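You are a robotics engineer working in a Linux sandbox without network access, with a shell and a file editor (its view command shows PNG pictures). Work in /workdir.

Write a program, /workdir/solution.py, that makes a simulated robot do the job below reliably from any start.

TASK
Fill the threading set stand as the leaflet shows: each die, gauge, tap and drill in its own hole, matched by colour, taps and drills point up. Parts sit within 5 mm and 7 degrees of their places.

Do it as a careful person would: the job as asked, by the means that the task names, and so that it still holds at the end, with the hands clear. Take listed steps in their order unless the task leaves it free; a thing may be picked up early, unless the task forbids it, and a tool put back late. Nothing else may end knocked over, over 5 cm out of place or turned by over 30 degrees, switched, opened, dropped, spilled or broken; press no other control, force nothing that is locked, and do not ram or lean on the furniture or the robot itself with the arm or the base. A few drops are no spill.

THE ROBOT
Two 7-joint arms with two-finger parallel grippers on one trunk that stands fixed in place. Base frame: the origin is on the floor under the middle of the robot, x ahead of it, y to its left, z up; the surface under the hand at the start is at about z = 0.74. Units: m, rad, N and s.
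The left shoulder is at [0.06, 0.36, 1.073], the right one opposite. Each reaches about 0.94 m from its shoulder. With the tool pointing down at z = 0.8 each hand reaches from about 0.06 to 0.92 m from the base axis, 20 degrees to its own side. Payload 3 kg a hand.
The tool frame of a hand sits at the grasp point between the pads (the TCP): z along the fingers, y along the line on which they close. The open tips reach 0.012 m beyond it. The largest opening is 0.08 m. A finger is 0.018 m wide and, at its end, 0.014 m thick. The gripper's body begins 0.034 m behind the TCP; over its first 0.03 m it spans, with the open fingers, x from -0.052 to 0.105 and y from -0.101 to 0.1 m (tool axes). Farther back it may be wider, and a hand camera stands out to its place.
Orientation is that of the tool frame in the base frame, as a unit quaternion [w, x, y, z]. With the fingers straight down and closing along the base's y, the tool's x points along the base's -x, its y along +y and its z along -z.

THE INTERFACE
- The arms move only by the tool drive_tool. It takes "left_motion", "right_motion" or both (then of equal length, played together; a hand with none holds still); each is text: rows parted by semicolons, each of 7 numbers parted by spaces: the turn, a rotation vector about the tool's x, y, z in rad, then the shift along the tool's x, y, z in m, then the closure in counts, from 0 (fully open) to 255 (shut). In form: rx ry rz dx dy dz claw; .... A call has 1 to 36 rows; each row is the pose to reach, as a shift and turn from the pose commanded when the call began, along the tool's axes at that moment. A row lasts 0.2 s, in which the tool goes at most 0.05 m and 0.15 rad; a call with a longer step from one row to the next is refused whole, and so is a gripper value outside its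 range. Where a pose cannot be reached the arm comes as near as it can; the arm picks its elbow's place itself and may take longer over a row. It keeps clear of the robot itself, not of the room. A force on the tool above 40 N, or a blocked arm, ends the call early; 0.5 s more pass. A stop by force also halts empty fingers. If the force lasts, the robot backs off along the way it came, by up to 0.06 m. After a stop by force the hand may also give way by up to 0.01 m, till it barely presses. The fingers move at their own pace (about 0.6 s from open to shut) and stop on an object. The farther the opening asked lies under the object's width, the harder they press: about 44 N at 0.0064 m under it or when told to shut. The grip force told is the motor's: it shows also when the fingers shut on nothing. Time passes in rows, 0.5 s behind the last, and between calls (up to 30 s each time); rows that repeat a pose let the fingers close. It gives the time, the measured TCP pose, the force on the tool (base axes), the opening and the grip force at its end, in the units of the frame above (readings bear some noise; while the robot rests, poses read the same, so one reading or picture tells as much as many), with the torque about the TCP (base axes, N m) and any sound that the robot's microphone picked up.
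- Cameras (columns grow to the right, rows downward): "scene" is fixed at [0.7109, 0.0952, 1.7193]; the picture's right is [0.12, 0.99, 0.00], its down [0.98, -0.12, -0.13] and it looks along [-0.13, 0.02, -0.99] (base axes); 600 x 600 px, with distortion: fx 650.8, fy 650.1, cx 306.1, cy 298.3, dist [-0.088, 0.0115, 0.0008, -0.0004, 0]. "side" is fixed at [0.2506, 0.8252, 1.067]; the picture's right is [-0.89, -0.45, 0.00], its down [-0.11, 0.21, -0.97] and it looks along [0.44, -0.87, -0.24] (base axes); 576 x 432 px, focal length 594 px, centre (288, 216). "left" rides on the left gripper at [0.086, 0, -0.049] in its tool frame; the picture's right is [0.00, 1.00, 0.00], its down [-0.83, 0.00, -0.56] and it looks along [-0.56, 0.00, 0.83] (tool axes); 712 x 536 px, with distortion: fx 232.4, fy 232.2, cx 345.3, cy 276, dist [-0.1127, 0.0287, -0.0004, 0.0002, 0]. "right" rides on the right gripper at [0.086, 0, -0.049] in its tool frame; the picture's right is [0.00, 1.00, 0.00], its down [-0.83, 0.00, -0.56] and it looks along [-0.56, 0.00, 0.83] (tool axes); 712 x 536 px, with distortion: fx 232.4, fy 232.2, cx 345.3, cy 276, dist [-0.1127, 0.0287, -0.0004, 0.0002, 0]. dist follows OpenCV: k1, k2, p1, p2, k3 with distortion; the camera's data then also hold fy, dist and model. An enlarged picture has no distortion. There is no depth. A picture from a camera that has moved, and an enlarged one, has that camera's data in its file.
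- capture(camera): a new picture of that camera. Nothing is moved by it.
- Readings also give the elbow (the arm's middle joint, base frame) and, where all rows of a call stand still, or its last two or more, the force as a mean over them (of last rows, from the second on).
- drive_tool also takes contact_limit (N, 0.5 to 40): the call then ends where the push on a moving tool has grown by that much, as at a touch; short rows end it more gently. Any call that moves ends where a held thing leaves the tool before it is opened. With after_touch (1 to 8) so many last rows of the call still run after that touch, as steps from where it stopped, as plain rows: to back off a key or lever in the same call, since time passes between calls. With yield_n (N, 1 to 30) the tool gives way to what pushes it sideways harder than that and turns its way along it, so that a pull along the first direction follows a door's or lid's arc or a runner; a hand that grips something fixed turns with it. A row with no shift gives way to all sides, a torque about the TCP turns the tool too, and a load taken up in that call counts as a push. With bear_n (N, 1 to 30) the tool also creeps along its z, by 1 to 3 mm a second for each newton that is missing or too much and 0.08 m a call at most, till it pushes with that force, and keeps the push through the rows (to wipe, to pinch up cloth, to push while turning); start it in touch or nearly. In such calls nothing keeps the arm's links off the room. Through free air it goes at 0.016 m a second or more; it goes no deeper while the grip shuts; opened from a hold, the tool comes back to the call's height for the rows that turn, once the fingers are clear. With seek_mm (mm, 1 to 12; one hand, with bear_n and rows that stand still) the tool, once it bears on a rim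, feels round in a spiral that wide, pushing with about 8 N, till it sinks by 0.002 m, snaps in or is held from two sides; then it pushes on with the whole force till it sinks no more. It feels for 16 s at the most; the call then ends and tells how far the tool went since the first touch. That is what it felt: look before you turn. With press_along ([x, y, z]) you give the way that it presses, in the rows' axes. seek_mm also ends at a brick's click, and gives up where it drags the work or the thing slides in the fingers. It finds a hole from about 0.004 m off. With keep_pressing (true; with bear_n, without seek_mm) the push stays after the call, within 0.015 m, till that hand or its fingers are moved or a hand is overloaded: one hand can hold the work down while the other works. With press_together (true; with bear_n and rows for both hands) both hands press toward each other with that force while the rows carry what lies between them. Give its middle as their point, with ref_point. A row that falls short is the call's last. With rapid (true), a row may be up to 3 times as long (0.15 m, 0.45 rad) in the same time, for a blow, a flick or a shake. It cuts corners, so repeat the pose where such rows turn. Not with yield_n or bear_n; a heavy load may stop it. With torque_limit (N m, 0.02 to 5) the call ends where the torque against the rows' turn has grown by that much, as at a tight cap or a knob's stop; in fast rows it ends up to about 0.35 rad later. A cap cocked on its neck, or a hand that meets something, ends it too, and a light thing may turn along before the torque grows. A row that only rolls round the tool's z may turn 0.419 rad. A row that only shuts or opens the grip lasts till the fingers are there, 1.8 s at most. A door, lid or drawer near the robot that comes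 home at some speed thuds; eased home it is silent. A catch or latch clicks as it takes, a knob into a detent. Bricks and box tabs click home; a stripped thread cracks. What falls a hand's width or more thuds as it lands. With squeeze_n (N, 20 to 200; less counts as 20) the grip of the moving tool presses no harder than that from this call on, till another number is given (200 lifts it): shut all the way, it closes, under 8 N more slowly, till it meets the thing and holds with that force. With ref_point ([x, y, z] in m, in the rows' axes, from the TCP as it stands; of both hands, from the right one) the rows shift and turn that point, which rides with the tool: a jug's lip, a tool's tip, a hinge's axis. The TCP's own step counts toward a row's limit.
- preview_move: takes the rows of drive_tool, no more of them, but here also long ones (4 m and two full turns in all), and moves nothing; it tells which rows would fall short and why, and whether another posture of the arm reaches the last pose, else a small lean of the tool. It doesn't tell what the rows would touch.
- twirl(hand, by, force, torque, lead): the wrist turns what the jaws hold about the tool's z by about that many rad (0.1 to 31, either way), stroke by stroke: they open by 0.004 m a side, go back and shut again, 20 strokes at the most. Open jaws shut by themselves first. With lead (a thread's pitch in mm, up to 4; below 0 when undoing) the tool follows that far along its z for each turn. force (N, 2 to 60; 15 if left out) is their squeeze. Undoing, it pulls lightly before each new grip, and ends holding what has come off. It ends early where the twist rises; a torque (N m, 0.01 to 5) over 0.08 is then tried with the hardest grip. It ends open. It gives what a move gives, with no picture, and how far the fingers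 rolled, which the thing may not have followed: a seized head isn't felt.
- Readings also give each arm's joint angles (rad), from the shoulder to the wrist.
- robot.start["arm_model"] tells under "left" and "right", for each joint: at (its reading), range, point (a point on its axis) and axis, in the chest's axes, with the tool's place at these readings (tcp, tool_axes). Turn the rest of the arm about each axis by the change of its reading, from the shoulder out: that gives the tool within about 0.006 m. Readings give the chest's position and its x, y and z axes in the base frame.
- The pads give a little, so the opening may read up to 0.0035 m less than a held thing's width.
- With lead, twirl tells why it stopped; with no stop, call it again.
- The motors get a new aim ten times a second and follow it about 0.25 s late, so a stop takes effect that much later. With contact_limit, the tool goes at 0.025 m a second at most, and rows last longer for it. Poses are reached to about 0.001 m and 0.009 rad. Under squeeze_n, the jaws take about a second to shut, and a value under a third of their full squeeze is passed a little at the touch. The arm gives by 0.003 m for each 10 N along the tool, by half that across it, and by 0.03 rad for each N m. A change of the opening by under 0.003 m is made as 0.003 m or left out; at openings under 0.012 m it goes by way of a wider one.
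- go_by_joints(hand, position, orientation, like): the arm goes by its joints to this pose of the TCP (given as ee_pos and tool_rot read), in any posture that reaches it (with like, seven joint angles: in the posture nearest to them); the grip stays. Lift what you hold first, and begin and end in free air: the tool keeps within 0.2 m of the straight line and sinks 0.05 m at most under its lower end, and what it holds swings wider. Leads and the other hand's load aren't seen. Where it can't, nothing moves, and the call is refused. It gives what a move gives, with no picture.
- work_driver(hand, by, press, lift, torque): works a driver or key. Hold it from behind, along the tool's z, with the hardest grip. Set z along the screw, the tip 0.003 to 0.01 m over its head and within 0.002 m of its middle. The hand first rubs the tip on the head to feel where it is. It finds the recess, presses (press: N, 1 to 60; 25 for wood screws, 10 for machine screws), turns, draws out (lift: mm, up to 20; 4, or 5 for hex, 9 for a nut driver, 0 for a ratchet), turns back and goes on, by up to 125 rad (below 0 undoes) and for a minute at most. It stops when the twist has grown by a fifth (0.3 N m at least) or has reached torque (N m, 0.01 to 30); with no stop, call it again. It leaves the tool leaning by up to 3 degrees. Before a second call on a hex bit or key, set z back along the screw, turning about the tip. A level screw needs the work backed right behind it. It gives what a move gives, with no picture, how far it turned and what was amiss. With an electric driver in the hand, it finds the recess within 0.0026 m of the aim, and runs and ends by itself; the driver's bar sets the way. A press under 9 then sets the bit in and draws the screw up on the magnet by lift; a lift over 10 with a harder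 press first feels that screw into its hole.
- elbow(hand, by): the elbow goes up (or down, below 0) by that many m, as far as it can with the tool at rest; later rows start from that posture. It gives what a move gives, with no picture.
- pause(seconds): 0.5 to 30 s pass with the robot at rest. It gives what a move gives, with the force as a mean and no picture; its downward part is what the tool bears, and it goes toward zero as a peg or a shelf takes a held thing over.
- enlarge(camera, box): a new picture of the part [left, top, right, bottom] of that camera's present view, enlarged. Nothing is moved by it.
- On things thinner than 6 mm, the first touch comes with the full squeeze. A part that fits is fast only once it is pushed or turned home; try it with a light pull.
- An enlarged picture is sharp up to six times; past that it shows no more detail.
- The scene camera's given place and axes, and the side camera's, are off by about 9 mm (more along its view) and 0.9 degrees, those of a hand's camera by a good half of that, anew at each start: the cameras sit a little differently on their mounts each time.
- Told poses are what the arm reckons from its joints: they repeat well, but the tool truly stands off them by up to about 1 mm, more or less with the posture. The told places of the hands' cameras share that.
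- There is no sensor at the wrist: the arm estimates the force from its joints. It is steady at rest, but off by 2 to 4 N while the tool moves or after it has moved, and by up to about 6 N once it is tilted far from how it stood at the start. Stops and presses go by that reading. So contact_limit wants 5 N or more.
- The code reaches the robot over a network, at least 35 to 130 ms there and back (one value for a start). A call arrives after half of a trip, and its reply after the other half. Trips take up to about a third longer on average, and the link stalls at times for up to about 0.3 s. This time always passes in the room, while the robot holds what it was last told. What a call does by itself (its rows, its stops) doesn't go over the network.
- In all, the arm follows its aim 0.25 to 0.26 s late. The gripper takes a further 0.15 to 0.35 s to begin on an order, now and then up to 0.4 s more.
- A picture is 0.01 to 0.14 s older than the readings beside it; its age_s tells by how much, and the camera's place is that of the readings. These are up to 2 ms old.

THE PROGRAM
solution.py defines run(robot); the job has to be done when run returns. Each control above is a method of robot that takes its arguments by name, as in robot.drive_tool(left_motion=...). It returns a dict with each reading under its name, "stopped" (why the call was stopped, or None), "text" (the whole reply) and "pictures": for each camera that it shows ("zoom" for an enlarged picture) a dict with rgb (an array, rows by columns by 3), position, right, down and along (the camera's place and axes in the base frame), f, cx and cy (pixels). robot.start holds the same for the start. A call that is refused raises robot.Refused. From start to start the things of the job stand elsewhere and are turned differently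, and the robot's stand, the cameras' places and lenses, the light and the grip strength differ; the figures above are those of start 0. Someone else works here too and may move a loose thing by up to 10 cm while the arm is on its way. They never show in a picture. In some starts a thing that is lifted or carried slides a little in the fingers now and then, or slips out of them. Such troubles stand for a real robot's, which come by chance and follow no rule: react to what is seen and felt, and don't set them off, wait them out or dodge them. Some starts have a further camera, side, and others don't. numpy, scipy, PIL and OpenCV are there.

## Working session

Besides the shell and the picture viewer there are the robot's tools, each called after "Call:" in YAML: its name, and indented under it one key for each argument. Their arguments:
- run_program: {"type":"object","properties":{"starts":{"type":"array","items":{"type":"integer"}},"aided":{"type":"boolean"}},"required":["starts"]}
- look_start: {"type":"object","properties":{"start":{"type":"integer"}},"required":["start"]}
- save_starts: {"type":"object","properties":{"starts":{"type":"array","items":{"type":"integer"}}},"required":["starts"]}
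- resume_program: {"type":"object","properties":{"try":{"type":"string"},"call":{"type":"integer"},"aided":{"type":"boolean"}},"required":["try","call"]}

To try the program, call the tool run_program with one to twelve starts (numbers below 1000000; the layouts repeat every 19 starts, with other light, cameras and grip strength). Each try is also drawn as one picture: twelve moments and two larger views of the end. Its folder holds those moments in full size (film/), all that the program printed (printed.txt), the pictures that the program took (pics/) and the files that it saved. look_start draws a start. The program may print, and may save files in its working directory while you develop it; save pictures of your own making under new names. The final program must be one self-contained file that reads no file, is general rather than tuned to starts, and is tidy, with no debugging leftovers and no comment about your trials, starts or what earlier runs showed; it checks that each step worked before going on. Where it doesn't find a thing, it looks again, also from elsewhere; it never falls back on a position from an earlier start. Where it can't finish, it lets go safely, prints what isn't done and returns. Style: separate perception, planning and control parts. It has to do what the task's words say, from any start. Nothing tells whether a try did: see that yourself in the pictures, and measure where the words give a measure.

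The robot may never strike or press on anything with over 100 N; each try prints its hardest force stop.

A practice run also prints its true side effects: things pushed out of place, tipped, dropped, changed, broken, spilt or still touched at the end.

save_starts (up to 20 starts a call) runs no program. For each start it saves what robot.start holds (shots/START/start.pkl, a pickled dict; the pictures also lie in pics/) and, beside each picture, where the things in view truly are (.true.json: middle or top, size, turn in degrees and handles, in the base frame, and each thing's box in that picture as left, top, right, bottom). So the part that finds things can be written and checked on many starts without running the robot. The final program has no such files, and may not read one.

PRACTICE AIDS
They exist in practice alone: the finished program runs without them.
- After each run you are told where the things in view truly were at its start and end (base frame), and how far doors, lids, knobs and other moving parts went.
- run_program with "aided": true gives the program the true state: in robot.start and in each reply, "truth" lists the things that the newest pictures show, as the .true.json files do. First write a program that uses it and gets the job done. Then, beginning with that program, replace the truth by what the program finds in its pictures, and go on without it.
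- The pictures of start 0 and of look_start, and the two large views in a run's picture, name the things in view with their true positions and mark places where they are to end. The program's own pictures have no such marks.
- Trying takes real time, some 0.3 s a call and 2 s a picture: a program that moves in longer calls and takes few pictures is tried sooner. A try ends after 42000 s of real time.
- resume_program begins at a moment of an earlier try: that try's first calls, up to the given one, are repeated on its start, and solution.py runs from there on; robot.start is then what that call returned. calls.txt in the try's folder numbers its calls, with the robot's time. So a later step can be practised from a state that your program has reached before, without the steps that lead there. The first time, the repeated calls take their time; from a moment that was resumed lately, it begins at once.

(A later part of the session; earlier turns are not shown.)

```bash
cd /workdir && cat src/3_parts.py
```

```text
# ======================================================================================================
# Perception: the parts
# ======================================================================================================

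SURE, ENOUGH = 0.62, 0.45  # scores of sightings


def in_sight(view, part, pose, floor):
    """The part's faces and outline as the view's camera sees them, without what lies under the floor."""
    faces, outline = part.mesh.seen_from(pose.inverse()(view.pose.p))
    if part.kind == "gauge" and floor == STAND_Z:
        floor += 15 * MM  # lower down, its outline runs into the ring of the same colour
    return [tuple(column[pose(group[0])[:, 2] > floor] for column in group) for group in (faces, outline)]


def shaded(part, floor):
    """In a hole of the stand, a die's paint is too dark to tell."""
    return part.kind == "die" and floor == STAND_Z


def likeness(view, part, pose, floor, shifts, slack=0.7 * MM):
    """How well (0..1) the view agrees with the part at this pose under each shift; NaN where it does not show."""
    (centres, area), outline = in_sight(view, part, pose, floor)
    middle = pose([0, 0, part.paint_height])
    scale = view.pixels_per_metre(middle)
    if scale < 0.8 / MM or not len(centres):
        return np.full(len(shifts), np.nan)
    moved = (view.project(middle + shifts) - view.project(middle))[:, None]
    spots = view.project(pose(centres)) + moved
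    pixels, normals, _ = across(view, pose, outline)
    pixels, side = pixels + moved, normals * max(slack * scale, 1.3)

    def share(where, value):
        inside = view.inside(where)
        return (np.clip(value, 0, 1) * inside).sum(1), inside.sum(1)

    def filled(which, colour, full):
        return share(spots[:, area == which], view.sample(colour, spots[:, area == which]) / full)

    def bounded(which, colour, full):
        along = outline[3] == which
        return share(pixels[:, along], contrast_across(view, colour, pixels[:, along], side[along]) / full)

    edge = bounded(MARK, None, 0.45) if part.kind == "die" else bounded(MARK, part.mark, 0.9)
    fill, rim = (total / (count + 1) for total, count in (filled(MARK, part.mark, 1.2), edge))
    mark = np.sqrt(fill * rim)
    shine, flank = ((total + 4 * mark) / (count + 4)
                    for total, count in (filled(BODY, part.body, 1.0), bounded(BODY, None, 0.35)))
    weight = 0.15 if part.kind == "gauge" or shaded(part, floor) else 0.5
    score = mark ** (1 - weight) * (0.75 * shine + 0.25 * flank) ** weight
    shows = view.inside(view.project(middle + shifts), border=5)
    return np.where(shows, score ** 2 if part.kind == "die" else score, np.nan)  # any bare disc is half a die


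def best_shift(views, part, pose, floor, shifts=np.zeros((1, 3)), slack=0.7 * MM, share=0.5):
    """The shifted pose that the views agree with best, and how well. Only a share of the views need be unblocked."""
    scores = -np.sort(-np.array([likeness(view, part, pose, floor, shifts, slack) for view in views]), 0)
    count = np.maximum(np.ceil(np.sum(~np.isnan(scores), 0) * share), min(len(views), 2))
    mean = np.sum(np.nan_to_num(scores) * (np.arange(len(views))[:, None] < count), 0) / count
    return pose.shifted(shifts[mean.argmax()]), mean.max()


def part_edges(view, part, pose, floor, reach):
    """Groups of the part's edges, each with its noise in proportion to that of the paint's edges."""
    outline = in_sight(view, part, pose, floor)[1]
    painted = outline[3] == part.paint
    telling = (outline[3] == MARK) & ~painted
    groups = [(painted & (not shaded(part, floor)), part.colour, 0.3, 1), (telling, None, 0.15, 1.5),
              (~painted & ~telling, None, 0.08, 3)]
    return [(Edges(view, pose, [column[which] for column in outline], colour, reach, contrast), noise)
            for which, colour, contrast, noise in groups]


def fit_part(views, part, prior, sigma, floor=0.0, pivot=0.0, y=None, start=None, reaches=(2, 1.2, 0.7, 0.4), blur=0.0):
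    """The pose that fits the edges. sigma is the prior's spread along and about axes that have their origin
    at the pivot's height, their z along the part and their y as given, or else the part's own."""
    frame = Pose(prior.R if y is None else axes_along(prior.axis, y), prior(UP * pivot))
    in_frame = frame.inverse() @ prior

    def pose_at(x):
        return frame @ Pose().nudged(x) @ in_frame

    def misfits(x):
        pose = pose_at(x)
        return np.concatenate([edges.misfit(pose, noise, bias) for edges, noise, bias in groups])

    step = np.zeros(6) if start is None else Pose().step_to(frame.inverse() @ start @ in_frame.inverse())
    for reach in reaches:
        groups = []
        for view in views:
            scale = view.pixels_per_metre(prior.p)
            noise = np.hypot(0.6, np.hypot(reach * MM / 4, blur) * scale)
            groups += [(edges, noise * factor, 0.25 * MM * scale)
                       for edges, factor in part_edges(view, part, pose_at(step), floor, reach * MM)]
        step, _ = robust_solve(misfits, step, sigma, 3)
    return pose_at(step)


class Sighting:
    """Where a part is: its pose, the level under which it is hidden in a hole, how well the pictures agree,
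    and the part whose hole in the stand it sits in, if any."""

    def __init__(self, pose, floor, score=1.0, hole_of=None):
        self.pose, self.floor, self.score, self.hole_of = pose, floor, score, hole_of

    @property
    def upright(self):
        return self.pose.axis[2] > 0.9

    @property
    def sure(self):
        return self.score >= (0.5 if self.hole_of else SURE if self.upright else 0.75)

    @property
    def frame(self):
        """The pose that a grasp goes by; for a lying part it is the one with a level y."""
        return self.pose if self.upright else lying_pose(self.pose.axis, self.pose.p, 0)

    @property
    def depth(self):
        return max(self.floor - self.pose.p[2], 0)


NOT_SEEN = Sighting(Pose(), 0.0, 0.0)


def seat_in(stand, owner):
    """Where a part is that sits in the owner's hole."""
    return Sighting(Pose(p=stand(owner.hole) + UP * (STAND_Z - RING_Z - owner.hole_depth)), STAND_Z, hole_of=owner)


def square(half, step):
    steps = np.arange(-half, half + step / 2, step)
    return grid(steps, steps, [0])


def refine(views, part, guess, sigma, half=2 * MM, blur=0.0):
    """A sighting near a guessed one: the best shift (and a gauge's best spin), then the fit to the edges."""
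    spins = np.radians([0, 15, 30, -15] if part.kind == "gauge" else [0])
    pose = guess.pose
    if half > 3 * MM:
        pose, _ = best_shift(views, part, pose, guess.floor, square(half, 1.5 * MM), 1.5 * MM)
    pose, _ = max((best_shift(views, part, pose @ Pose(about_up(spin)), guess.floor, square(1.5 * MM, 0.5 * MM))
                   for spin in spins), key=lambda found: found[1])
    sigma = list(sigma) + [0.3 if part.kind == "gauge" else 1e-4]
    pose = fit_part(views, part, pose, sigma, guess.floor, part.paint_height, guess.frame.R[:, 1],
                    reaches=(1.5, 1, 0.6, 0.4), blur=blur)
    return Sighting(pose, guess.floor, best_shift(views, part, pose, guess.floor)[1])


def refine_either_way(views, part, guess, sigma, half=2 * MM, blur=0.0):
    """The same, but a slender part that lies may also run the other way from its paint."""
    seen = refine(views, part, guess, sigma, half, blur)
    if seen.upright or part.kind == "die":
        return seen
    turned = lying_pose(-seen.pose.axis, seen.pose(UP * part.paint_height), part.paint_height)
    other = refine(views, part, Sighting(turned, seen.floor), sigma, blur=blur)
    return other if other.score > seen.score + 0.02 else seen


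def resting(guess):
    """The spread of a guess whose height and lean are known."""
    return [2 * MM, 2 * MM, 0.15 * MM, 0.002, 0.002] if guess.upright else [0.4 * MM, 2 * MM, 2 * MM, 0.05, 0.01]


def look_again(view, part, before):
    """A sighting from one close view. That tells little of heights, so they are taken to be as before."""
    return refine_either_way([view], part, before, resting(before), 8 * MM, 0.2 * MM)


def fit_in_hole(views, part, seat):
    """A sighting at a hole of the stand, where a slender part may lean and a die may be caught on the rim."""
    middle = seat.pose.p + UP * seat.depth / 2
    slack = seat.hole_of.foot_radius - part.foot_radius + 0.5 * MM
    axes = [about_up(angle)[:, 0] for angle in np.radians(np.arange(0, 360, 45))]
    if part.kind == "die":
        guesses = [Pose(turn(axis * seat.depth / 2 / part.foot_radius), middle + np.cross(UP, axis) * 1.5 * MM)
                   for axis in axes]
    else:
        guesses = [seat.pose.swung(axis * 1.6 * slack / seat.depth, middle) for axis in axes]
    rough = [best_shift(views, part, guess, seat.floor, square(1 * MM, 1 * MM), 1 * MM, share=1)
             for guess in [seat.pose] + guesses]
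    if max(score for _, score in rough) < 0.2:
        return Sighting(seat.pose, seat.floor, 0.0)
    straight, leaning = (refine(views, part, Sighting(pose, seat.floor), [0.5 * MM, 0.5 * MM, 0.1 * MM, 0.02, 0.02],
                                blur=0.3 * MM) for pose, _ in (rough[0], max(rough[1:], key=lambda found: found[1])))
    if_straight, if_leaning = (best_shift(views, part, seen.pose, seat.floor, share=1)[1] for seen in (straight, leaning))
    return judged(part, leaning if if_leaning > if_straight + 0.015 else straight, seat)


def judged(part, seen, seat):
    """The sighting, marked as one in that hole if it is."""
    slack = seat.hole_of.foot_radius - part.foot_radius + 0.5 * MM
    may_lean = np.radians(6) if part.kind == "die" else np.radians(3.5) + 2 * slack / seat.depth
    off = seen.pose(UP * seat.depth / 2) - seat.pose(UP * seat.depth / 2)
    if seen.score >= ENOUGH and np.hypot(*off[:2]) < 3 * MM + slack and off[2] < 1.8 * MM and seen.pose.lean < may_lean:
        return Sighting(seen.pose, seat.floor, seen.score, seat.hole_of)
    return seen


class Search:
    """Looks for parts in a set of views, wherever the hands can reach."""

    STEP = 1.5 * MM

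    def __init__(self, views, stand, leaflet, found=(), refuted=()):
        self.views, self.stand, self.leaflet, self.found, self.refuted = views, stand, leaflet, dict(found), refuted
        self.xs, self.ys = np.arange(0.24, 1.06, self.STEP), np.arange(-0.6, 0.6, self.STEP)
        local = stand.inverse()(grid(self.xs, self.ys, [RING_Z]))[:, :2].reshape(len(self.xs), len(self.ys), 2)
        self.beside_stand = (np.abs(local) > STAND_HALF).any(-1)
        self._flat = {}

    def flat(self, name, z):
        """The mean of a colour map over the views, laid flat at height z."""
        z = round(z / (2 * MM)) * 2 * MM
        if (name, z) not in self._flat:
            size = (len(self.ys), len(self.xs))
            total, count = np.zeros(size[::-1], np.float32), np.zeros(size[::-1], np.float32)
            for view in self.views:
                if view.dist.any():
                    continue
                origin = np.array([self.xs[0], self.ys[0], z]) - view.pose.p
                lens = np.array([[view.focal[0], 0, view.centre[0]], [0, view.focal[1], view.centre[1]], [0, 0, 1]])
                matrix = lens @ view.pose.R.T @ np.column_stack([[0, self.STEP, 0], [self.STEP, 0, 0], origin])
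                laid = cv2.warpPerspective(view.map(name), matrix, size, flags=cv2.INTER_LINEAR | cv2.WARP_INVERSE_MAP,
                                           borderValue=-3e4) * np.float32(1e-3)
                depth = (matrix[2, 0] * np.arange(size[0]) + matrix[2, 2])[None] + matrix[2, 1] * np.arange(size[1])[:, None]
                shows = (laid >= 0) & (depth > 0) & (depth < view.focal[0] * MM)
                total += np.minimum(laid, 2) * shows
                count += shows
            self._flat[name, z] = total / np.maximum(count, 2)
        return self._flat[name, z]

    def spots(self, response, least, count):
        """Places (x, y) of a response's highest peaks."""
        response = cv2.GaussianBlur(response, (0, 0), 1)
        i, j = np.nonzero((response >= cv2.dilate(response, np.ones((15, 15)))) & (response > least))
        order = np.argsort(-response[i, j])[:count]
        return np.c_[self.xs[i[order]], self.ys[j[order]]]

    def upright_guesses(self, part, floor, sunk):
        foot, possible = floor - sunk, self.beside_stand | (floor >= STAND_Z)
        if part.kind == "die":
            distance = np.hypot(*np.mgrid[-24:25, -24:25]) * self.STEP / part.foot_radius
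            face, around = np.abs(distance - 0.82) < 0.13, np.abs(distance - 1.25) < 0.17
            kernel = (face / face.sum() - around / around.sum()).astype(np.float32)
            spots = self.spots(cv2.filter2D(self.flat("steel", foot + part.length), -1, kernel) * possible, 0.25, 5)
        else:
            offsets = (-16 * MM, 0, 16 * MM) if part.kind == "gauge" else (0,)
            paint = np.min([self.flat(part.colour, foot + part.paint_height + offset) for offset in offsets], 0)
            spots = self.spots(cv2.morphologyEx(paint, cv2.MORPH_TOPHAT, np.ones((21, 21))) * possible, 0.35, 8)
        return [Sighting(Pose(p=[x, y, foot]), floor) for x, y in spots]

    def showing(self, point):
        """The few views that show a point most sharply, each from a different place."""
        views = [view for view in self.views if view.inside(view.project(point), border=8)]
        views.sort(key=lambda view: not view.inside(view.project(point), border=50))
        views = [view for k, view in enumerate(views)
                 if all(np.linalg.norm(view.told.p - other.told.p) > 5 * MM for other in views[:k])]
        return sorted(views, key=lambda view: -view.pixels_per_metre(point))[:6]

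    def best_of(self, part, guesses, loose=False):
        """The best sighting near one of the guesses; only if loose may its height and lean differ from the guess."""
        half = 9 * MM if part.kind == "gauge" else 3 * MM  # a guess may be anywhere in a gauge's broad paint
        shifts, rough = grid(*[np.arange(-4, 4.1, 2) * MM] * 3) if loose else square(half, 1.5 * MM), []
        for guess in guesses:
            views = self.showing(guess.pose([0, 0, part.paint_height]))
            if len(views) >= 2 and self.free(part, guess):
                pose, score = best_shift(views, part, guess.pose, guess.floor, shifts, 1.2 * MM)
                rough.append((score, views, Sighting(pose, guess.floor)))
        rough.sort(key=lambda found: -found[0])
        found = [refine_either_way(views, part, guess, [4 * MM] * 3 + [0.15] * 2 if loose else resting(guess),
                                   blur=0.3 * MM) for score, views, guess in rough[:3] if score > 0.3]
        for seen in found:
            seen.score -= 0.08 * self.refutations(part, seen) + 0.02 * loose
        return max(found, key=lambda sighting: sighting.score, default=NOT_SEEN)

    def standing(self, part):
        """Guesses for a part in a rack or, if it is a stout one, on the table."""
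        supports = [(RACK_Z, part.rack_depth)] + [(TABLE_Z, 0)] * (part.kind in ("die", "gauge"))
        return [guess for floor, sunk in supports for guess in self.upright_guesses(part, floor, sunk)]

    def perched(self, part, levels):
        return [Sighting(guess.pose, 0.0) for floor in levels for guess in self.upright_guesses(part, floor, 0)]

    def paint_spots(self, part):
        """Points in the room that have the part's colour and belong to nothing known."""
        levels = TABLE_Z + np.arange(4, 64, 4) * MM
        paint = np.array([cv2.GaussianBlur(self.flat(part.colour, z), (0, 0), 1.5) for z in levels])
        spots = []
        for x, y in self.spots(cv2.morphologyEx(paint.max(0), cv2.MORPH_TOPHAT, np.ones((21, 21))), 0.35, 40):
            column = paint[:, np.abs(self.xs - x).argmin(), np.abs(self.ys - y).argmin()]
            spots.append(np.array([x, y, levels[column > 0.95 * column.max()].mean()]))
        return [spot for spot in spots if self.unexplained(spot)][:8]

    def fallen(self, part):
        """Guesses for a part that has come to rest squarely on something, and for one that leans."""
        spots, supports = self.paint_spots(part), (TABLE_Z, RACK_Z, STAND_Z)
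        squarely = self.perched(part, supports)
        if part.kind == "die":
            on_edge = [Sighting(lying_pose(about_up(angle)[:, 0], spot, part.paint_height), 0.0)
                       for spot in spots[:3] for angle in np.radians(np.arange(0, 180, 15))]
            return squarely, squarely + on_edge + self.perched(part, (TABLE_Z + 14 * MM, STAND_Z + 6 * MM))
        height = part.head_radius if part.kind == "gauge" else part.foot_radius
        for spot, support in itertools.product(spots, supports):
            if abs(support + height - spot[2]) < 9 * MM:
                squarely += self.directions(part, np.r_[spot[:2], support + height], 1.5, [0])
        return squarely, [guess for spot in spots for guess in self.directions(part, spot, 3, np.arange(-45, 80, 5))]

    def directions(self, part, spot, step, pitches):
        """The best ways that a slender part can run through a spot of its paint; the angles are in degrees."""
        yaw, pitch = np.radians(grid(np.arange(0, 360, step), pitches)).T
        axes = np.c_[np.cos(yaw) * np.cos(pitch), np.sin(yaw) * np.cos(pitch), np.sin(pitch)]
        views = self.showing(spot)[:5]
        heights = np.linspace(2 * MM, part.length - 2 * MM, 16)
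        painted = heights > 21 * MM if part.kind == "gauge" else np.abs(heights - part.paint_height) < 5 * MM
        found = []
        for at in part.paint_height + np.arange(-20, 21, 5) * MM if part.kind == "gauge" else [part.paint_height]:
            points = spot + axes[:, None] * (heights - at)[:, None]
            points = points[possible := points[..., 2].min(1) > TABLE_Z - 2 * MM]
            score = np.zeros(len(points))
            for view in views:
                side = unit(np.cross(axes[possible][:, None], points - view.pose.p)) * (part.head_radius + 3 * MM)
                for name, which in ((part.mark, painted), (part.body, ~painted)):
                    on, left, right = (np.minimum(view.sample(name, view.project((points + k * side)[:, which])), 1)
                                       for k in (0, -1, 1))
                    score += (on - 0.35 * (left + right)).sum(1)
            for _ in range(2 * bool(len(points))):
                axis = axes[possible][score.argmax()]
                found.append((score.max(), axis, at))
                score[axes[possible] @ axis > 0.9] = -np.inf
        found.sort(key=lambda entry: -entry[0])
        return [Sighting(lying_pose(axis, spot, at), 0.0) for _, axis, at in found[:3]]

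    def unexplained(self, point):
        """Is this neither on a part already found, nor on a ring of the stand, nor on the leaflet?"""
        local = self.stand.inverse()(point)
        on_ring = any(abs(np.linalg.norm((local - part.hole)[:2]) - part.ring_radius + MM) < 3 * MM
                      for part in PARTS) and abs(local[2]) < 2.5 * MM
        on_part = any(np.min(np.linalg.norm(points - point, axis=1) - radii) < 2 * MM
                      for points, radii in (part.spine(seen.pose) for part, seen in self.found.items()))
        return not on_ring and not on_part and self.leaflet.inverse()(point)[0] < 5 * MM

    def at_hole(self, part, owner):
        seat = seat_in(self.stand, owner)
        views = self.showing(seat.pose(UP * part.paint_height))
        return fit_in_hole(views, part, seat) if len(views) >= 2 else NOT_SEEN

    def find(self, expected):
        """Sightings of all parts that can be found; expected maps each part to a list of places to try first."""
        def best(sightings):
            return max(sightings, key=lambda seen: seen.score, default=NOT_SEEN)

        def as_expected(part):
            return best(self.at_hole(part, guess.hole_of or part) if guess.floor == STAND_Z
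                        else self.best_of(part, [guess]) for guess in expected[part])

        def in_a_rack(part):
            return self.best_of(part, self.standing(part))

        def anywhere(part):
            squarely, leaning = self.fallen(part)
            seen = best([self.best_of(part, self.standing(part) + squarely),
                         self.best_of(part, expected[part] + leaning, loose=True)])
            at_home = self.at_hole(part, part)
            return at_home if at_home.score > seen.score - 0.05 else judged(part, seen, seat_in(self.stand, part))

        for look in (as_expected, in_a_rack, anywhere):
            sightings = {part: look(part) for part in PARTS if part not in self.found}
            for part, seen in sorted(sightings.items(), key=lambda entry: -entry[1].score):
                if seen.score >= ENOUGH and (seen.sure or look is anywhere) and self.free(part, seen):
                    self.found[part] = seen
        return self.found

    def refutations(self, part, sighting):
        """How often a close look or a grasp has failed to find the part at this place."""
        middle = sighting.pose(UP * part.paint_height)
        return sum(other is part and np.linalg.norm(point - middle) < 12 * MM for other, point in self.refuted)

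    def free(self, part, sighting):
        """Is this place not taken by another part?"""
        middle = sighting.pose(UP * part.paint_height)
        return all(np.min(np.linalg.norm(other.spine(seen.pose)[0] - middle, axis=1)) > 6 * MM
                   and (other.colour != part.colour
                        or np.linalg.norm(seen.pose(UP * other.paint_height) - middle) > 12 * MM)
                   for other, seen in self.found.items())


def between_pads(pose, tool):
    """A part's pose once the pads have drawn it into their middle plane."""
    y = tool.R[:, 1]
    grip = pose(UP * pose.inverse()(tool.p)[2])
    swung = pose.swung(np.cross(pose.axis, unit(pose.axis - y * (pose.axis @ y))), grip)
    return swung.shifted(-y * ((grip - tool.p) @ y))


def fit_held(views, part, prior, tool, slide):
    """A held part's pose and score. Within the pads' middle plane it may have slid by about so much, and swung."""
    grip, y = prior.inverse()(tool.p)[2], tool.R[:, 1]
    shifts = grid(np.arange(-1, 1.1) * slide / 3, [0], np.arange(-5, 2.1, 1 / 3) * slide) @ axes_along(prior.axis, y).T
    start, _ = best_shift(views[:1], part, prior, 0.0, shifts, 1.0 * MM)
    spin = 0.05 if part.kind == "gauge" else 1e-4
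    sigma = [0.25 * MM + slide / 10, 0.7 * MM, slide, 0.01, 0.009 + 4 * slide, spin]
    pose = fit_part(views, part, prior, sigma, 0.0, grip, y, start, blur=0.3 * MM)
    return pose, best_shift(views[:1], part, pose, 0.0)[1]


def search_held(side, own, part, prior, tool):
    """The same wherever it sits between the pads, from a view across them and one from the hand's own camera."""
    grip, y = prior.inverse()(tool.p)[2], tool.R[:, 1]
    shifts = grid(np.arange(-12, 12.1, 1.5), [0], np.arange(-30, 18.1, 1.5)) * MM @ axes_along(prior.axis, y).T
    rough = [best_shift([side], part, prior.swung(y * swing, prior(UP * grip)), 0.0, shifts, 1.2 * MM)
             for swing in np.arange(-0.6, 0.61, 0.04)]
    rough.sort(key=lambda found: -found[1])
    sigma = [5 * MM, 0.7 * MM, 5 * MM, 0.01, 0.1, 0.2 if part.kind == "gauge" else 1e-4]
    poses = [fit_part([side], part, pose, sigma, 0.0, grip, y, reaches=(3, 2, 1), blur=0.3 * MM)
             for pose, _ in rough[:4]]
    poses = [fit_part([side, own], part, pose, sigma, 0.0, grip, y, blur=0.3 * MM) for pose in poses]
    return max((best_shift([side, own], part, pose, 0.0, slack=1 * MM) for pose in poses), key=lambda found: found[1])
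```

```bash
cd /workdir && cat src/4_plan.py
```

```text
# ======================================================================================================
# Planning
# ======================================================================================================

SIDE = dict(left=1, right=-1)
SHOULDER = {hand: np.array([0.06, 0.36 * side, 1.073]) for hand, side in SIDE.items()}
CAMERA_IN_TOOL = np.array([86, 0, -49]) * MM
POINTING_DOWN = np.diag([-1.0, 1.0, -1.0])


def tool_pose(position, yaw=0.0, tilt=0.0):
    """The fingers point down and close level. At yaw zero the camera is on the robot's side; tilt raises it."""
    return Pose(about_up(yaw) @ POINTING_DOWN @ turn([0, tilt, 0]), position)


def bearing(hand, position):
    reach = position - SHOULDER[hand]
    return np.arctan2(reach[..., 1], reach[..., 0])


def wrist_roll(hand, tool):
    """The tool's yaw as the wrist has to make it, counted from the middle of the wrist's range."""
    yaw = np.arctan2(-tool.R[0, 1], tool.R[1, 1])
    return wrap(yaw - bearing(hand, tool.p) + SIDE[hand] * np.pi / 4)


def way_between(hand, begin, end, stride, swing=0.13):
    """Poses along the straight line, turning the way round that the wrist's range allows."""
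    spin = wrist_roll(hand, end) - wrist_roll(hand, begin) + bearing(hand, end.p) - bearing(hand, begin.p)
    rest = Rotation.from_matrix(begin.R.T @ about_up(-spin) @ end.R).as_rotvec()
    count = max(np.linalg.norm(end.p - begin.p) / stride, np.hypot(spin, np.linalg.norm(rest)) / swing)
    fractions = np.linspace(0, 1, max(int(np.ceil(count)), 1) + 1)[1:]
    return [Pose(about_up(spin * t) @ begin.R @ turn(rest * t), begin.p + t * (end.p - begin.p)) for t in fractions]


@functools.lru_cache(maxsize=64)
def hand_points(opening):
    """Points on the hand's underside in the tool frame, and which of them are on the fingers."""
    pad = opening / MM / 2
    finger = np.concatenate([grid([-x, 0, x], np.linspace(pad + inner, pad + outer, 3), [z]) for x, inner, outer, z in
                             ((7, 0, 14, 13), (9, 0, 15, 11), (10, 0, 18, -6), (12, 4, 23, -15), (13, 8, 27, -23))])
    across_hand, across_camera = np.linspace(-101, 101, 25), [-15, -5, 5, 15]
    circle = np.array([[np.cos(a), np.sin(a), 0] for a in np.radians(np.arange(0, 360, 10))])
    body = [grid([-14, -5, 5, 14], across_hand, [-34]), grid([-23, 23], across_hand, [-46, -100]),
            grid([-52, -42, -32], across_camera, [-44]), grid([-52], across_camera, [-62, -81])]
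    body += [grid([x], across_camera, [z]) for x, z in ((87, -45), (93, -52), (99, -60), (105, -67), (78, -51), (69, -58),
                                                        (60, -66), (50, -72), (40, -80), (95, -74), (86, -80))]
    body += [circle * radius + UP * z for radius, z in ((38, -98), (50, -100), (62, -112), (62, -150), (62, -200))]
    points = np.concatenate([finger, finger * [1, -1, 1]] + body) * MM
    return points, np.arange(len(points)) < 2 * len(finger)


class Bench:
    """What is known of the table: the stand, the leaflet, the racks, other clutter and where each part is."""

    def __init__(self, stand, leaflet):
        self.stand, self.leaflet = stand, leaflet
        self.clutter = self.racks = np.zeros(MAP_POINTS.shape[:2], bool)
        self.parts, self.slots = {}, {}  # sightings of the parts now, and of each in its rack

    def seated(self, part):
        return part in self.parts and self.parts[part].hole_of is part

    def move_stand(self, stand):
        """Note the stand's new place; what sits in it has gone along."""
        for seen in self.parts.values():
            if seen.floor == STAND_Z:
                seen.pose = stand @ self.stand.inverse() @ seen.pose
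        self.stand = stand

    def obstacles(self, without=None, margin=4 * MM):
        return Obstacles(self, without, margin)

    def having(self, parts):
        """The bench as it would be with the parts at these places."""
        other = copy.copy(self)
        other.parts = parts
        return other


class Obstacles:
    """Height maps of everything but one part: tight ones that must be kept, and roomier ones that should be.
    The height of clutter is not known; the fingers may come down on it, since a part that lies there shows it flat."""

    def __init__(self, bench, without, margin):
        known = np.clip(TABLE_Z + LEAFLET_SLOPE * bench.leaflet.inverse()(MAP_POINTS)[..., 0], TABLE_Z, LEAFLET_TOP)
        known = np.maximum(known, np.maximum(bench.racks * RACK_Z, covered_by_stand(bench.stand) * STAND_Z))
        known = known.astype(np.float32)
        clutter = bench.clutter & (cv2.dilate(bench.racks.astype(np.uint8), disc(22 * MM)) == 0)
        clutter = (clutter & ~covered_by_stand(bench.stand, 20 * MM)).astype(np.uint8)
        low_clutter = clutter * np.float32(TABLE_Z + 30 * MM)
        for part, seen in bench.parts.items():
            points, radii = part.spine(seen.pose)
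            rise = np.sqrt(max(1 - seen.pose.axis[2] ** 2, 0))
            for point, radius in zip(points, radii):
                i, j = cell_of(point)
                if part is without:
                    cv2.circle(clutter, (int(j), int(i)), int((radius + 28 * MM) / CELL), 0, -1)
                    continue
                shape = disc(radius)
                reach = len(shape) // 2
                patch = known[max(i - reach, 0):i + reach + 1, max(j - reach, 0):j + reach + 1]
                if patch.shape == shape.shape:
                    np.maximum(patch, shape * np.float32(point[2] + radius * rise), out=patch)
        self.under_fingers = cv2.dilate(known, disc(margin))
        self.tight = np.maximum(self.under_fingers, low_clutter)
        doubtful = np.maximum(known, clutter * np.float32(TABLE_Z + 70 * MM))
        self.roomy = [cv2.dilate(doubtful, disc(room)) for room in (10 * MM, 20 * MM)]


def wrist_centres(hand, R, p):
    """Where the wrist is when the arm stretches towards these tool poses."""
    z = R[..., 2]
    flange = p - 0.207 * z
    back = SHOULDER[hand] - flange
    return flange + 0.088 * unit(back - np.sum(back * z, -1, keepdims=True) * z)


def stretch(hand, R, p):
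    """How far the wrist is short of the arm's full reach."""
    return 0.7194 - np.linalg.norm(wrist_centres(hand, R, p) - SHOULDER[hand], axis=-1)


def stacked(poses):
    return np.array([pose.R for pose in poses]), np.array([pose.p for pose in poses])


def in_room(hand, R, p, points):
    """Points of the tool frame at each pose, followed by a few under the wrist."""
    under = np.array([[0, 0, -70], [50, 0, -50], [-50, 0, -50], [0, 50, -50], [0, -50, -50]]) * MM
    return np.concatenate([points @ R.transpose(0, 2, 1) + p[:, None], wrist_centres(hand, R, p)[:, None] + under], 1)


def pose_costs(hand, R, p, opening, obstacles, watched):
    """How awkward each tool pose is for reach, wrist, room and the camera's sight of a point of the tool frame;
    infinite where it cannot be had."""
    spare = np.minimum(stretch(hand, R, p), stretch(hand, R, p + UP * 0.08))
    roll = np.abs(wrap(np.arctan2(-R[:, 0, 1], R[:, 1, 1]) - bearing(hand, p) + SIDE[hand] * np.pi / 4))
    cost = np.full(len(p), np.inf)
    good = (spare > 6 * MM) & (spare < 0.46) & (roll < 2.65) & (R[:, 2, 2] < -0.5)
    if good.any():
        points, fingers = hand_points(opening)
        points = in_room(hand, R[good], p[good], points)
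        fingers = np.r_[fingers, np.zeros(points.shape[1] - len(fingers), bool)]
        cells, z = cell_of(points), points[..., 2]
        clear = np.all(z > np.where(fingers, obstacles.under_fingers[cells] + 0.5 * MM, obstacles.tight[cells] + 3 * MM), 1)
        crowding = sum(weight * ramp(z - roomy[cells], np.where(fingers, 0, 10 * MM), -5 * MM).max(1)
                       for weight, roomy in zip((2.0, 0.7), obstacles.roomy))
        awkward = (2 * ramp(spare[good], 50 * MM, 10 * MM) ** 2 + ramp(roll[good], 2.2, 2.65) + 0.08 * roll[good]
                   + 0.5 * ramp(-SIDE[hand] * p[good, 1], 0.0, 0.25))
        sight = np.linspace(watched, CAMERA_IN_TOOL, 25)[4:] @ R[good].transpose(0, 2, 1) + p[good, None]
        blocked = np.any(sight[..., 2] < obstacles.tight[cell_of(sight)], 1)
        cost[good] = np.where(clear, crowding + awkward + blocked, np.inf)
    return cost


def spun(pose, centre, angles):
    """The pose turned about the vertical through centre by each angle, as stacked rotations and origins."""
    turns = turn(np.outer(angles, UP))
    return turns @ pose.R, turns @ (pose.p - centre) + centre


def slid(pose, shifts):
    """The same for the pose under each shift."""
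    return np.tile(pose.R, (len(shifts), 1, 1)), pose.p + shifts


SPINS = np.radians(np.arange(0, 360, 5))


def opening_for(part):
    return 2 * float(part.radius_at(part.length)) + 11 * MM


def tip_drop(tilt):
    """How far the fingers' lowest corner lies under the TCP."""
    return max(13 * np.cos(tilt) + 7 * abs(np.sin(tilt)), 11 * np.cos(tilt) + 9 * abs(np.sin(tilt))) * MM


def upright_grasps(part, seen, opening):
    """Families of grasps as (extra cost, opening, tool poses); within a family the part sits alike in the hand."""
    spins = np.radians(np.arange(0, 360, 60)) if part.kind == "gauge" else SPINS
    lean = part.foot_radius * np.sin(seen.pose.lean)
    for tilt in np.radians([0, 10, 20, 30, 40, 50, -10, -20, -30, -40, -50]):
        if part.kind != "die":
            heights = [(part.length - 20 * MM, 0), (part.length - 11 * MM, 0.5)]
        elif abs(tilt) < 0.6:
            heights = [(max(0.3 * part.length - 4 * MM * abs(tilt), 2.2 * MM, lean / 2) + tip_drop(tilt), 0)]
        else:
            heights = []
        for height, extra in heights:
            local = tool_pose(UP * height, 0, tilt)
            eye = local(CAMERA_IN_TOOL) + UP * (60 * MM - part.paint_height)
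            extra += 9 * ramp(-eye[0] / eye[2], 0.3, 0.15) * (part.kind in ("tap", "drill"))
            yield (extra + 2.5 * abs(tilt) + max(-tilt, 0), opening,
                   [seen.pose @ Pose(about_up(spin)) @ local for spin in spins])


def astride(part, seen, height, yaw, tilt):
    """The tool pose that grips a lying part at a height over its foot; the yaw counts from the part's own."""
    radius = float(part.radius_at(height)) * (0.866 if part.kind == "gauge" else 1)
    rise = max(tip_drop(tilt) - radius + 1.3 * MM, 0)
    return tool_pose(seen.pose(UP * height) + UP * rise, np.arctan2(*seen.pose.axis[1::-1]) + yaw, tilt)


def lying_grasps(part, seen):
    """The same for a lying part: from above, or slanting from its head so that it can be stood up."""
    for yaw, share in itertools.product((0, np.pi), (0.55, 0.4, 0.7, 0.25, 0.85)):
        yield 1 + abs(share - 0.55), opening_for(part), [astride(part, seen, share * part.length, yaw, 0.0)]
    for tilt, back in itertools.product((45, 38, 30), (16 * MM, 26 * MM)):
        height = max(part.length - back, part.length / 2)
        yield 1 + abs(tilt - 45) / 20, opening_for(part), [astride(part, seen, height, 0, np.radians(tilt))]


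def narrow_grasps(part, seen):
    """Many more grasps, with the fingers barely open, for a lying part that is hemmed in."""
    heights = np.linspace(0.08, 0.92, 22) * part.length
    widths = 2 * part.radius_at(heights + 12 * MM)
    for width, yaw, skew, tilt in itertools.product(np.unique(widths), (0, np.pi), np.radians([0, 13, -13, 26, -26]),
                                                    np.radians([0, 15, -15, 30, -30])):
        along = heights[widths == width]
        yield (1 + 3 * abs(skew) + abs(tilt) + 2 * np.abs(along / part.length - 0.5),
               width / np.cos(skew) + 18 * MM * np.tan(abs(skew)) + 5.5 * MM,
               [astride(part, seen, height, yaw + skew, tilt) for height in along])


class Leg:
    """One pick and put by one hand: the fingers' opening, the two tool poses, and the goal as a sighting to be."""

    def __init__(self, cost, hand, opening, pick, put=None, goal=None):
        self.cost, self.hand, self.opening, self.pick, self.put, self.goal = cost, hand, opening, pick, put, goal


def cheapest_first(legs):
    return sorted(legs, key=lambda leg: leg.cost)


def grasps(part, seen, obstacles, narrow=False):
    """Legs that have no end yet: for each hand, the best grasp of each family."""
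    if seen.upright:
        families = upright_grasps(part, seen, opening_for(part) - 5.5 * MM * narrow)
    else:
        families = narrow_grasps(part, seen) if narrow else lying_grasps(part, seen)
    found = []
    for extra, opening, tools in families:
        paint = tools[len(tools) // 2].inverse()(seen.pose(UP * part.paint_height))
        for hand in HANDS:
            costs = extra + pose_costs(hand, *stacked(tools), opening, obstacles, paint)
            if np.isfinite(costs.min()):
                found.append(Leg(costs.min(), hand, opening, tools[costs.argmin()]))
    return cheapest_first(found)[:50]


def grasps_on(bench, part, narrow=False):
    return grasps(part, bench.parts[part], bench.obstacles(part, 2 * MM if narrow else 4 * MM), narrow)


def tools_for(held, goal):
    """Stacked tool poses that put a part at the goal, given the part's pose in the tool frame."""
    target = goal.pose
    if not goal.upright:
        above, back = target.R.T @ UP, -held.R[2]
        target = target @ Pose(about_up(np.arctan2(above[1], above[0]) - np.arctan2(back[1], back[0])))
    tool = target @ held.inverse()
    points, fingers = hand_points(0.03)
    tool = tool.shifted(UP * np.clip(max(goal.floor, TABLE_Z) + MM - tool(points[fingers])[:, 2].min(), 0, 16 * MM))
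    return spun(tool, target.p, SPINS if goal.upright else [0.0])


def put_costs(hand, part, held, goal, obstacles):
    """The stacked tool poses that put a held part at the goal, and their costs."""
    R, p = tools_for(held, goal)
    return R, p, pose_costs(hand, R, p, opening_for(part) - 3 * MM, obstacles, held(UP * (goal.depth + 6 * MM)))


def puts(hand, part, held, goal, obstacles, like):
    """A few of these poses, the best first; it is better for the tool to be turned about like this."""
    R, p, costs = put_costs(hand, part, held, goal, obstacles)
    order = np.argsort(np.minimum(costs, 50) + 2 * np.linalg.norm(R - like.R, axis=(1, 2)))
    return [Pose(R[k], p[k]) for k in order[:np.clip(np.isfinite(costs).sum(), 1, 24):3]]


def covered(goal, obstacles):
    """Does something lie over the goal's hole?"""
    return goal.depth > 0 and obstacles.under_fingers[cell_of(goal.pose.p)] > goal.floor + 2 * MM


def legs(part, seen, picks, goal, obstacles):
    """The ways to bring a part from where it is to the goal with one of these grasps, best first."""
    found = []
    for leg in [] if covered(goal, obstacles) else picks:
        held = leg.pick.inverse() @ between_pads(seen.pose, leg.pick)
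        R, p, costs = put_costs(leg.hand, part, held, goal, obstacles)
        if np.isfinite(costs.min()):
            put = Pose(R[costs.argmin()], p[costs.argmin()])
            found.append(Leg(leg.cost + costs.min(), leg.hand, leg.opening, leg.pick, put, goal))
    return cheapest_first(found)


def clear_spot(obstacles, hand):
    """The roomiest place on the bare table within easy reach of both hands, rather on this hand's side."""
    room = room_in(obstacles.roomy[0] <= TABLE_Z + MM)
    far = np.linalg.norm(MAP_POINTS - [0.48, 0.1 * SIDE[hand], TABLE_Z], axis=-1)
    return MAP_POINTS.reshape(-1, 3)[np.argmax(np.minimum(room, 0.13) - 0.4 * far)]


def stopovers(bench, part, obstacles):
    """Upright and lying places where a part can be set down on the way, to be taken anew."""
    seen = bench.parts[part]
    spot = clear_spot(obstacles, "left" if seen.pose.p[1] > 0 else "right")
    taken = [other.pose.p for other in bench.parts.values()]
    holes = [(other, seat_in(bench.stand, other)) for other in PARTS if other is not part] + list(bench.slots.items())
    upright = [hole for other, hole in holes
               if "die" not in (part.kind, other.kind) and 0 <= other.foot_radius - part.foot_radius < 2.1 * MM
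               and all(np.linalg.norm((hole.pose.p - foot)[:2]) > 8 * MM for foot in taken)]
    if part.foot_radius > 0.07 * part.length:
        upright.append(Sighting(Pose(p=spot), TABLE_Z))
    lying = [Sighting(lying_pose(about_up(angle)[:, 0], spot + UP * part.head_radius, 0.7 * part.length), 0.0)
             for angle in np.radians(np.arange(0, 360, 45)) if part.kind != "die" or not seen.upright]
    return upright, lying


def plan(bench, part, narrow=False, stopover=True):
    """First legs of the ways to get a part into its hole, best first, each with the cost of the whole way."""
    seen, obstacles, home = bench.parts[part], bench.obstacles(part), seat_in(bench.stand, part)
    first = grasps_on(bench, part, narrow)
    direct = legs(part, seen, first, home, obstacles)
    if not first or not stopover or direct and direct[0].cost < 7:
        return direct

    def by_way_of(start, picks, onward):
        found = []
        for goal, rest in onward:
            for leg in legs(part, start, picks, goal, obstacles)[:3]:
                leg.cost += rest + (4 if goal.upright or not start.upright else 8)
                found.append(leg)
        return found

    def with_cost(goals, onward):
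        found = []
        for goal in goals:
            picks = grasps(part, goal, obstacles)
            ways = legs(part, goal, picks, home, obstacles) + by_way_of(goal, picks, onward)
            if ways or narrow:
                found.append((goal, min([leg.cost for leg in ways], default=20)))
        return sorted(found, key=lambda entry: entry[1])

    upright, lying = stopovers(bench, part, obstacles)
    upright = with_cost(upright, [])
    return cheapest_first(direct + by_way_of(seen, first, upright + with_cost(lying, upright[:3])))


def best_order(bench, parts):
    """The order in which these parts stand least in each other's way; those that need a free hole come early."""
    @functools.lru_cache(maxsize=None)
    def cost(part, before):
        places = {**bench.parts, **{other: seat_in(bench.stand, other) for other in before}}
        direct = plan(bench.having(places), part, stopover=False)
        return direct[0].cost if direct else 12 + 3 * len(before)

    order = min(itertools.permutations(parts),
                key=lambda order: sum(cost(part, frozenset(order[:k])) for k, part in enumerate(order)))
    return sorted(order, key=lambda part: bench.parts[part].floor > 0)


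def better_places(part, seen, obstacles):
    """Straight shifts over the table that bring a part to where it can be taken, best first, with their costs."""
    if seen.upright:
        tools = next(upright_grasps(part, seen, opening_for(part)))[2][::9]
    else:
        tools = [astride(part, seen, share * part.length, yaw, 0.0) for share in (0.25, 0.5, 0.75) for yaw in (0, np.pi)]
    passage, middle = room_in(obstacles.under_fingers < TABLE_Z + 5 * MM), seen.pose(UP * part.length / 2)
    lengths, found = np.arange(0.02, 0.26, 0.01), []
    for way in (about_up(heading)[:, 0] for heading in SPINS):
        rolling = abs(np.cross(way, seen.pose.axis)[2]) * (part.kind != "gauge")
        free = np.cumprod(passage[cell_of(middle + np.outer(lengths, way))] > max(part.foot_radius - 5 * MM, 0)) > 0
        if rolling < 0.6 and free.sum() >= 3:
            shifts = np.outer(lengths[free], way)
            costs = np.min([pose_costs(hand, *slid(tool, shifts), opening_for(part), obstacles, np.zeros(3))
                            for tool in tools for hand in HANDS], 0)
            costs = np.maximum(costs[2:], costs[:-2]) + 10 * lengths[free][2:] * (1 + 4 * rolling)  # it may lag behind
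            found.append((costs.min(), shifts[2 + costs.argmin()]))
    return sorted((entry for entry in found if np.isfinite(entry[0])), key=lambda entry: entry[0])


def drags(bench, part):
    """Ways to draw a part over the table into the open with the shut fingertips on top of it, as legs."""
    seen, obstacles = bench.parts[part], bench.obstacles(part, 2 * MM)
    points, radii = part.spine(seen.pose)
    if (points[:, 2] - radii * (not seen.upright)).min() > TABLE_Z + 6 * MM or seen.upright and part.kind != "die":
        return []
    tops = points[-1:] if seen.upright else (points + UP * radii[:, None])[len(points) * np.array([3, 5, 7]) // 10]
    found = []
    for cost, shift in better_places(part, seen, obstacles)[:8]:
        heading = np.arctan2(*(shift if seen.upright else seen.pose.axis)[1::-1])
        shifts = np.linspace(0 * shift, shift, int(np.linalg.norm(shift) / (12 * MM)) + 2)
        for top, quarter, aside, tilt in itertools.product(tops, (0, 1, 2, 3), np.array([0, 4.5, -4.5]) * MM,
                                                           np.radians([0, 12, -12, 24, -24])):
            tool = tool_pose(top, heading + quarter * np.pi / 2, tilt) @ Pose(p=[aside, 0, -13 * MM])
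            for hand in HANDS:
                costs = pose_costs(hand, *slid(tool, shifts), 0.0, obstacles, UP * 13 * MM)
                if np.isfinite(costs).all():
                    found.append(Leg(cost + costs.mean() + 2 * abs(tilt) + 60 * abs(aside), hand, 0.0, tool,
                                     tool.shifted(shift)))
    return cheapest_first(found)


def in_the_way(bench, part, possible):
    """The few parts without which possible(bench, part) holds; None if even moving them all would not do."""
    kept = {part: bench.parts[part]}
    if not possible(bench.having(kept), part):
        return None
    middle = kept[part].pose(UP * part.length / 2)
    for other in sorted(bench.parts, key=lambda other: -np.linalg.norm((bench.parts[other].pose.p - middle)[:2])):
        if other is not part and possible(bench.having({**kept, other: bench.parts[other]}), part):
            kept[other] = bench.parts[other]
    return [other for other in bench.parts if other not in kept]


def can_take_and_seat(bench, part):
    home, obstacles = seat_in(bench.stand, part), bench.obstacles(part)
    return grasps_on(bench, part) and not covered(home, obstacles) and grasps(part, home, obstacles)


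def can_just_take(bench, part):
    return grasps_on(bench, part, narrow=True)


def ways_aside(bench, blocker, helps):
    """Legs that take a part to a stopover; helps tells whether a place is out of the way."""
    obstacles, picks = bench.obstacles(blocker), grasps_on(bench, blocker) or can_just_take(bench, blocker)
    for goals in stopovers(bench, blocker, obstacles):
        found = [legs(blocker, bench.parts[blocker], picks, goal, obstacles)[:3] for goal in goals]
        found = [leg for ways in found if ways and helps(ways[0].goal) for leg in ways]
        if found:
            return cheapest_first(found)
    return []


def route(hand, begin, end, opening, obstacles, load=(), lowest=0.0):
    """Waypoints up, across at the lowest level with room to spare, and down; load is points carried by the tool."""
    points = np.r_[hand_points(opening)[0], np.reshape(load, (-1, 3))]
    halfway = way_between(hand, begin, end, np.linalg.norm(end.p - begin.p) / 1.9 + 1e-9, 9)[0]
    options = []
    for pull in (0.0, 0.05, 0.1, 0.2):
        corners = [begin] + [halfway.shifted([-pull, 0, 0])] * (pull > 0) + [end]
        R, p = stacked([begin] + [pose for a, b in zip(corners, corners[1:]) for pose in way_between(hand, a, b, 8 * MM, 0.07)])
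        swept = in_room(hand, R, p, points)
        z = max((obstacles.roomy[0][cell_of(swept)] - swept[..., 2] + p[:, 2:]).max() + 12 * MM, lowest)
        short = max(5 * MM - stretch(hand, R, np.c_[p[:, :2], np.maximum(p[:, 2], z)]).min(), 0)
        options.append((z + 0.4 * pull + 20 * short, [pose.shifted(UP * max(z - pose.p[2], 0)) for pose in corners]))
    return min(options, key=lambda option: option[0])[1] + [end]


def viewpoints(hand, stand):
    """Four poses from which a hand's camera sees the stand and its own side of it in different directions."""
    side = SIDE[hand]
    return [within_reach(hand, [stand.p[0] + ahead, stand.p[1] + side * aside, z], side * yaw, tilt)
            for yaw, tilt, ahead, aside, z in ((-1.2, 0, -0.05, 0.22, 1.0), (-0.3, -0.3, -0.15, 0.14, 0.98),
                                               (0, 0.5, 0, 0.1, 1.0), (1.0, 0, -0.1, -0.03, 1.0))]


def viewpoints_over(hand, point):
    """Three poses from which a hand's camera sees a point on the table closely."""
    poses = []
    for yaw in SIDE[hand] * np.array([-1.3, -0.2, 0.9]):
        back = about_up(yaw) @ [-0.07, 0, 0]
        poses.append(within_reach(hand, [point[0] + back[0], point[1] + back[1], 0.96], yaw, 0))
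    return poses


def side_look(hand, tool):
    """Where a hand holds up its part, tilted about as it is, and where the other's camera sees across its pads."""
    place = np.array([0.45, 0.02 * SIDE[hand], 1.07])
    return (tool_pose(place, 0.0, np.clip(np.arcsin(tool.R[2, 0]), -0.26, 0.52)),
            tool_pose(place + [0, -0.18 * SIDE[hand], 0.02], SIDE[hand] * np.pi / 2, -np.pi / 4))


def easy_joints(hand, tool):
    """For a tool pose with no yaw: joint angles near the posture with the elbow straight up."""
    out = SIDE[hand] * float(bearing(hand, tool.p))
    return [-out, -0.65, 0.0, 2.65, 0.0, 1.13, -out]


def places_to_search(bench, near):
    """Places all over the table in front of the leaflet, the nearest to a point first."""
    places = grid([0.4, 0.62, 0.84], np.arange(-0.4, 0.5, 0.27), [RACK_Z])
    places = places[bench.leaflet.inverse()(places)[:, 0] < 0.05]
    return sorted(places, key=lambda place: np.linalg.norm(place - near))


def within_reach(hand, position, yaw, tilt):
    """The tool pose, drawn in towards the shoulder as far as easy reach needs."""
    out = (position - SHOULDER[hand]) * [1, 1, 0]
    return tool_pose(position - unit(out) * max(np.linalg.norm(out) - 0.78 + 0.2 * max(tilt, 0), 0), yaw, tilt)
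```

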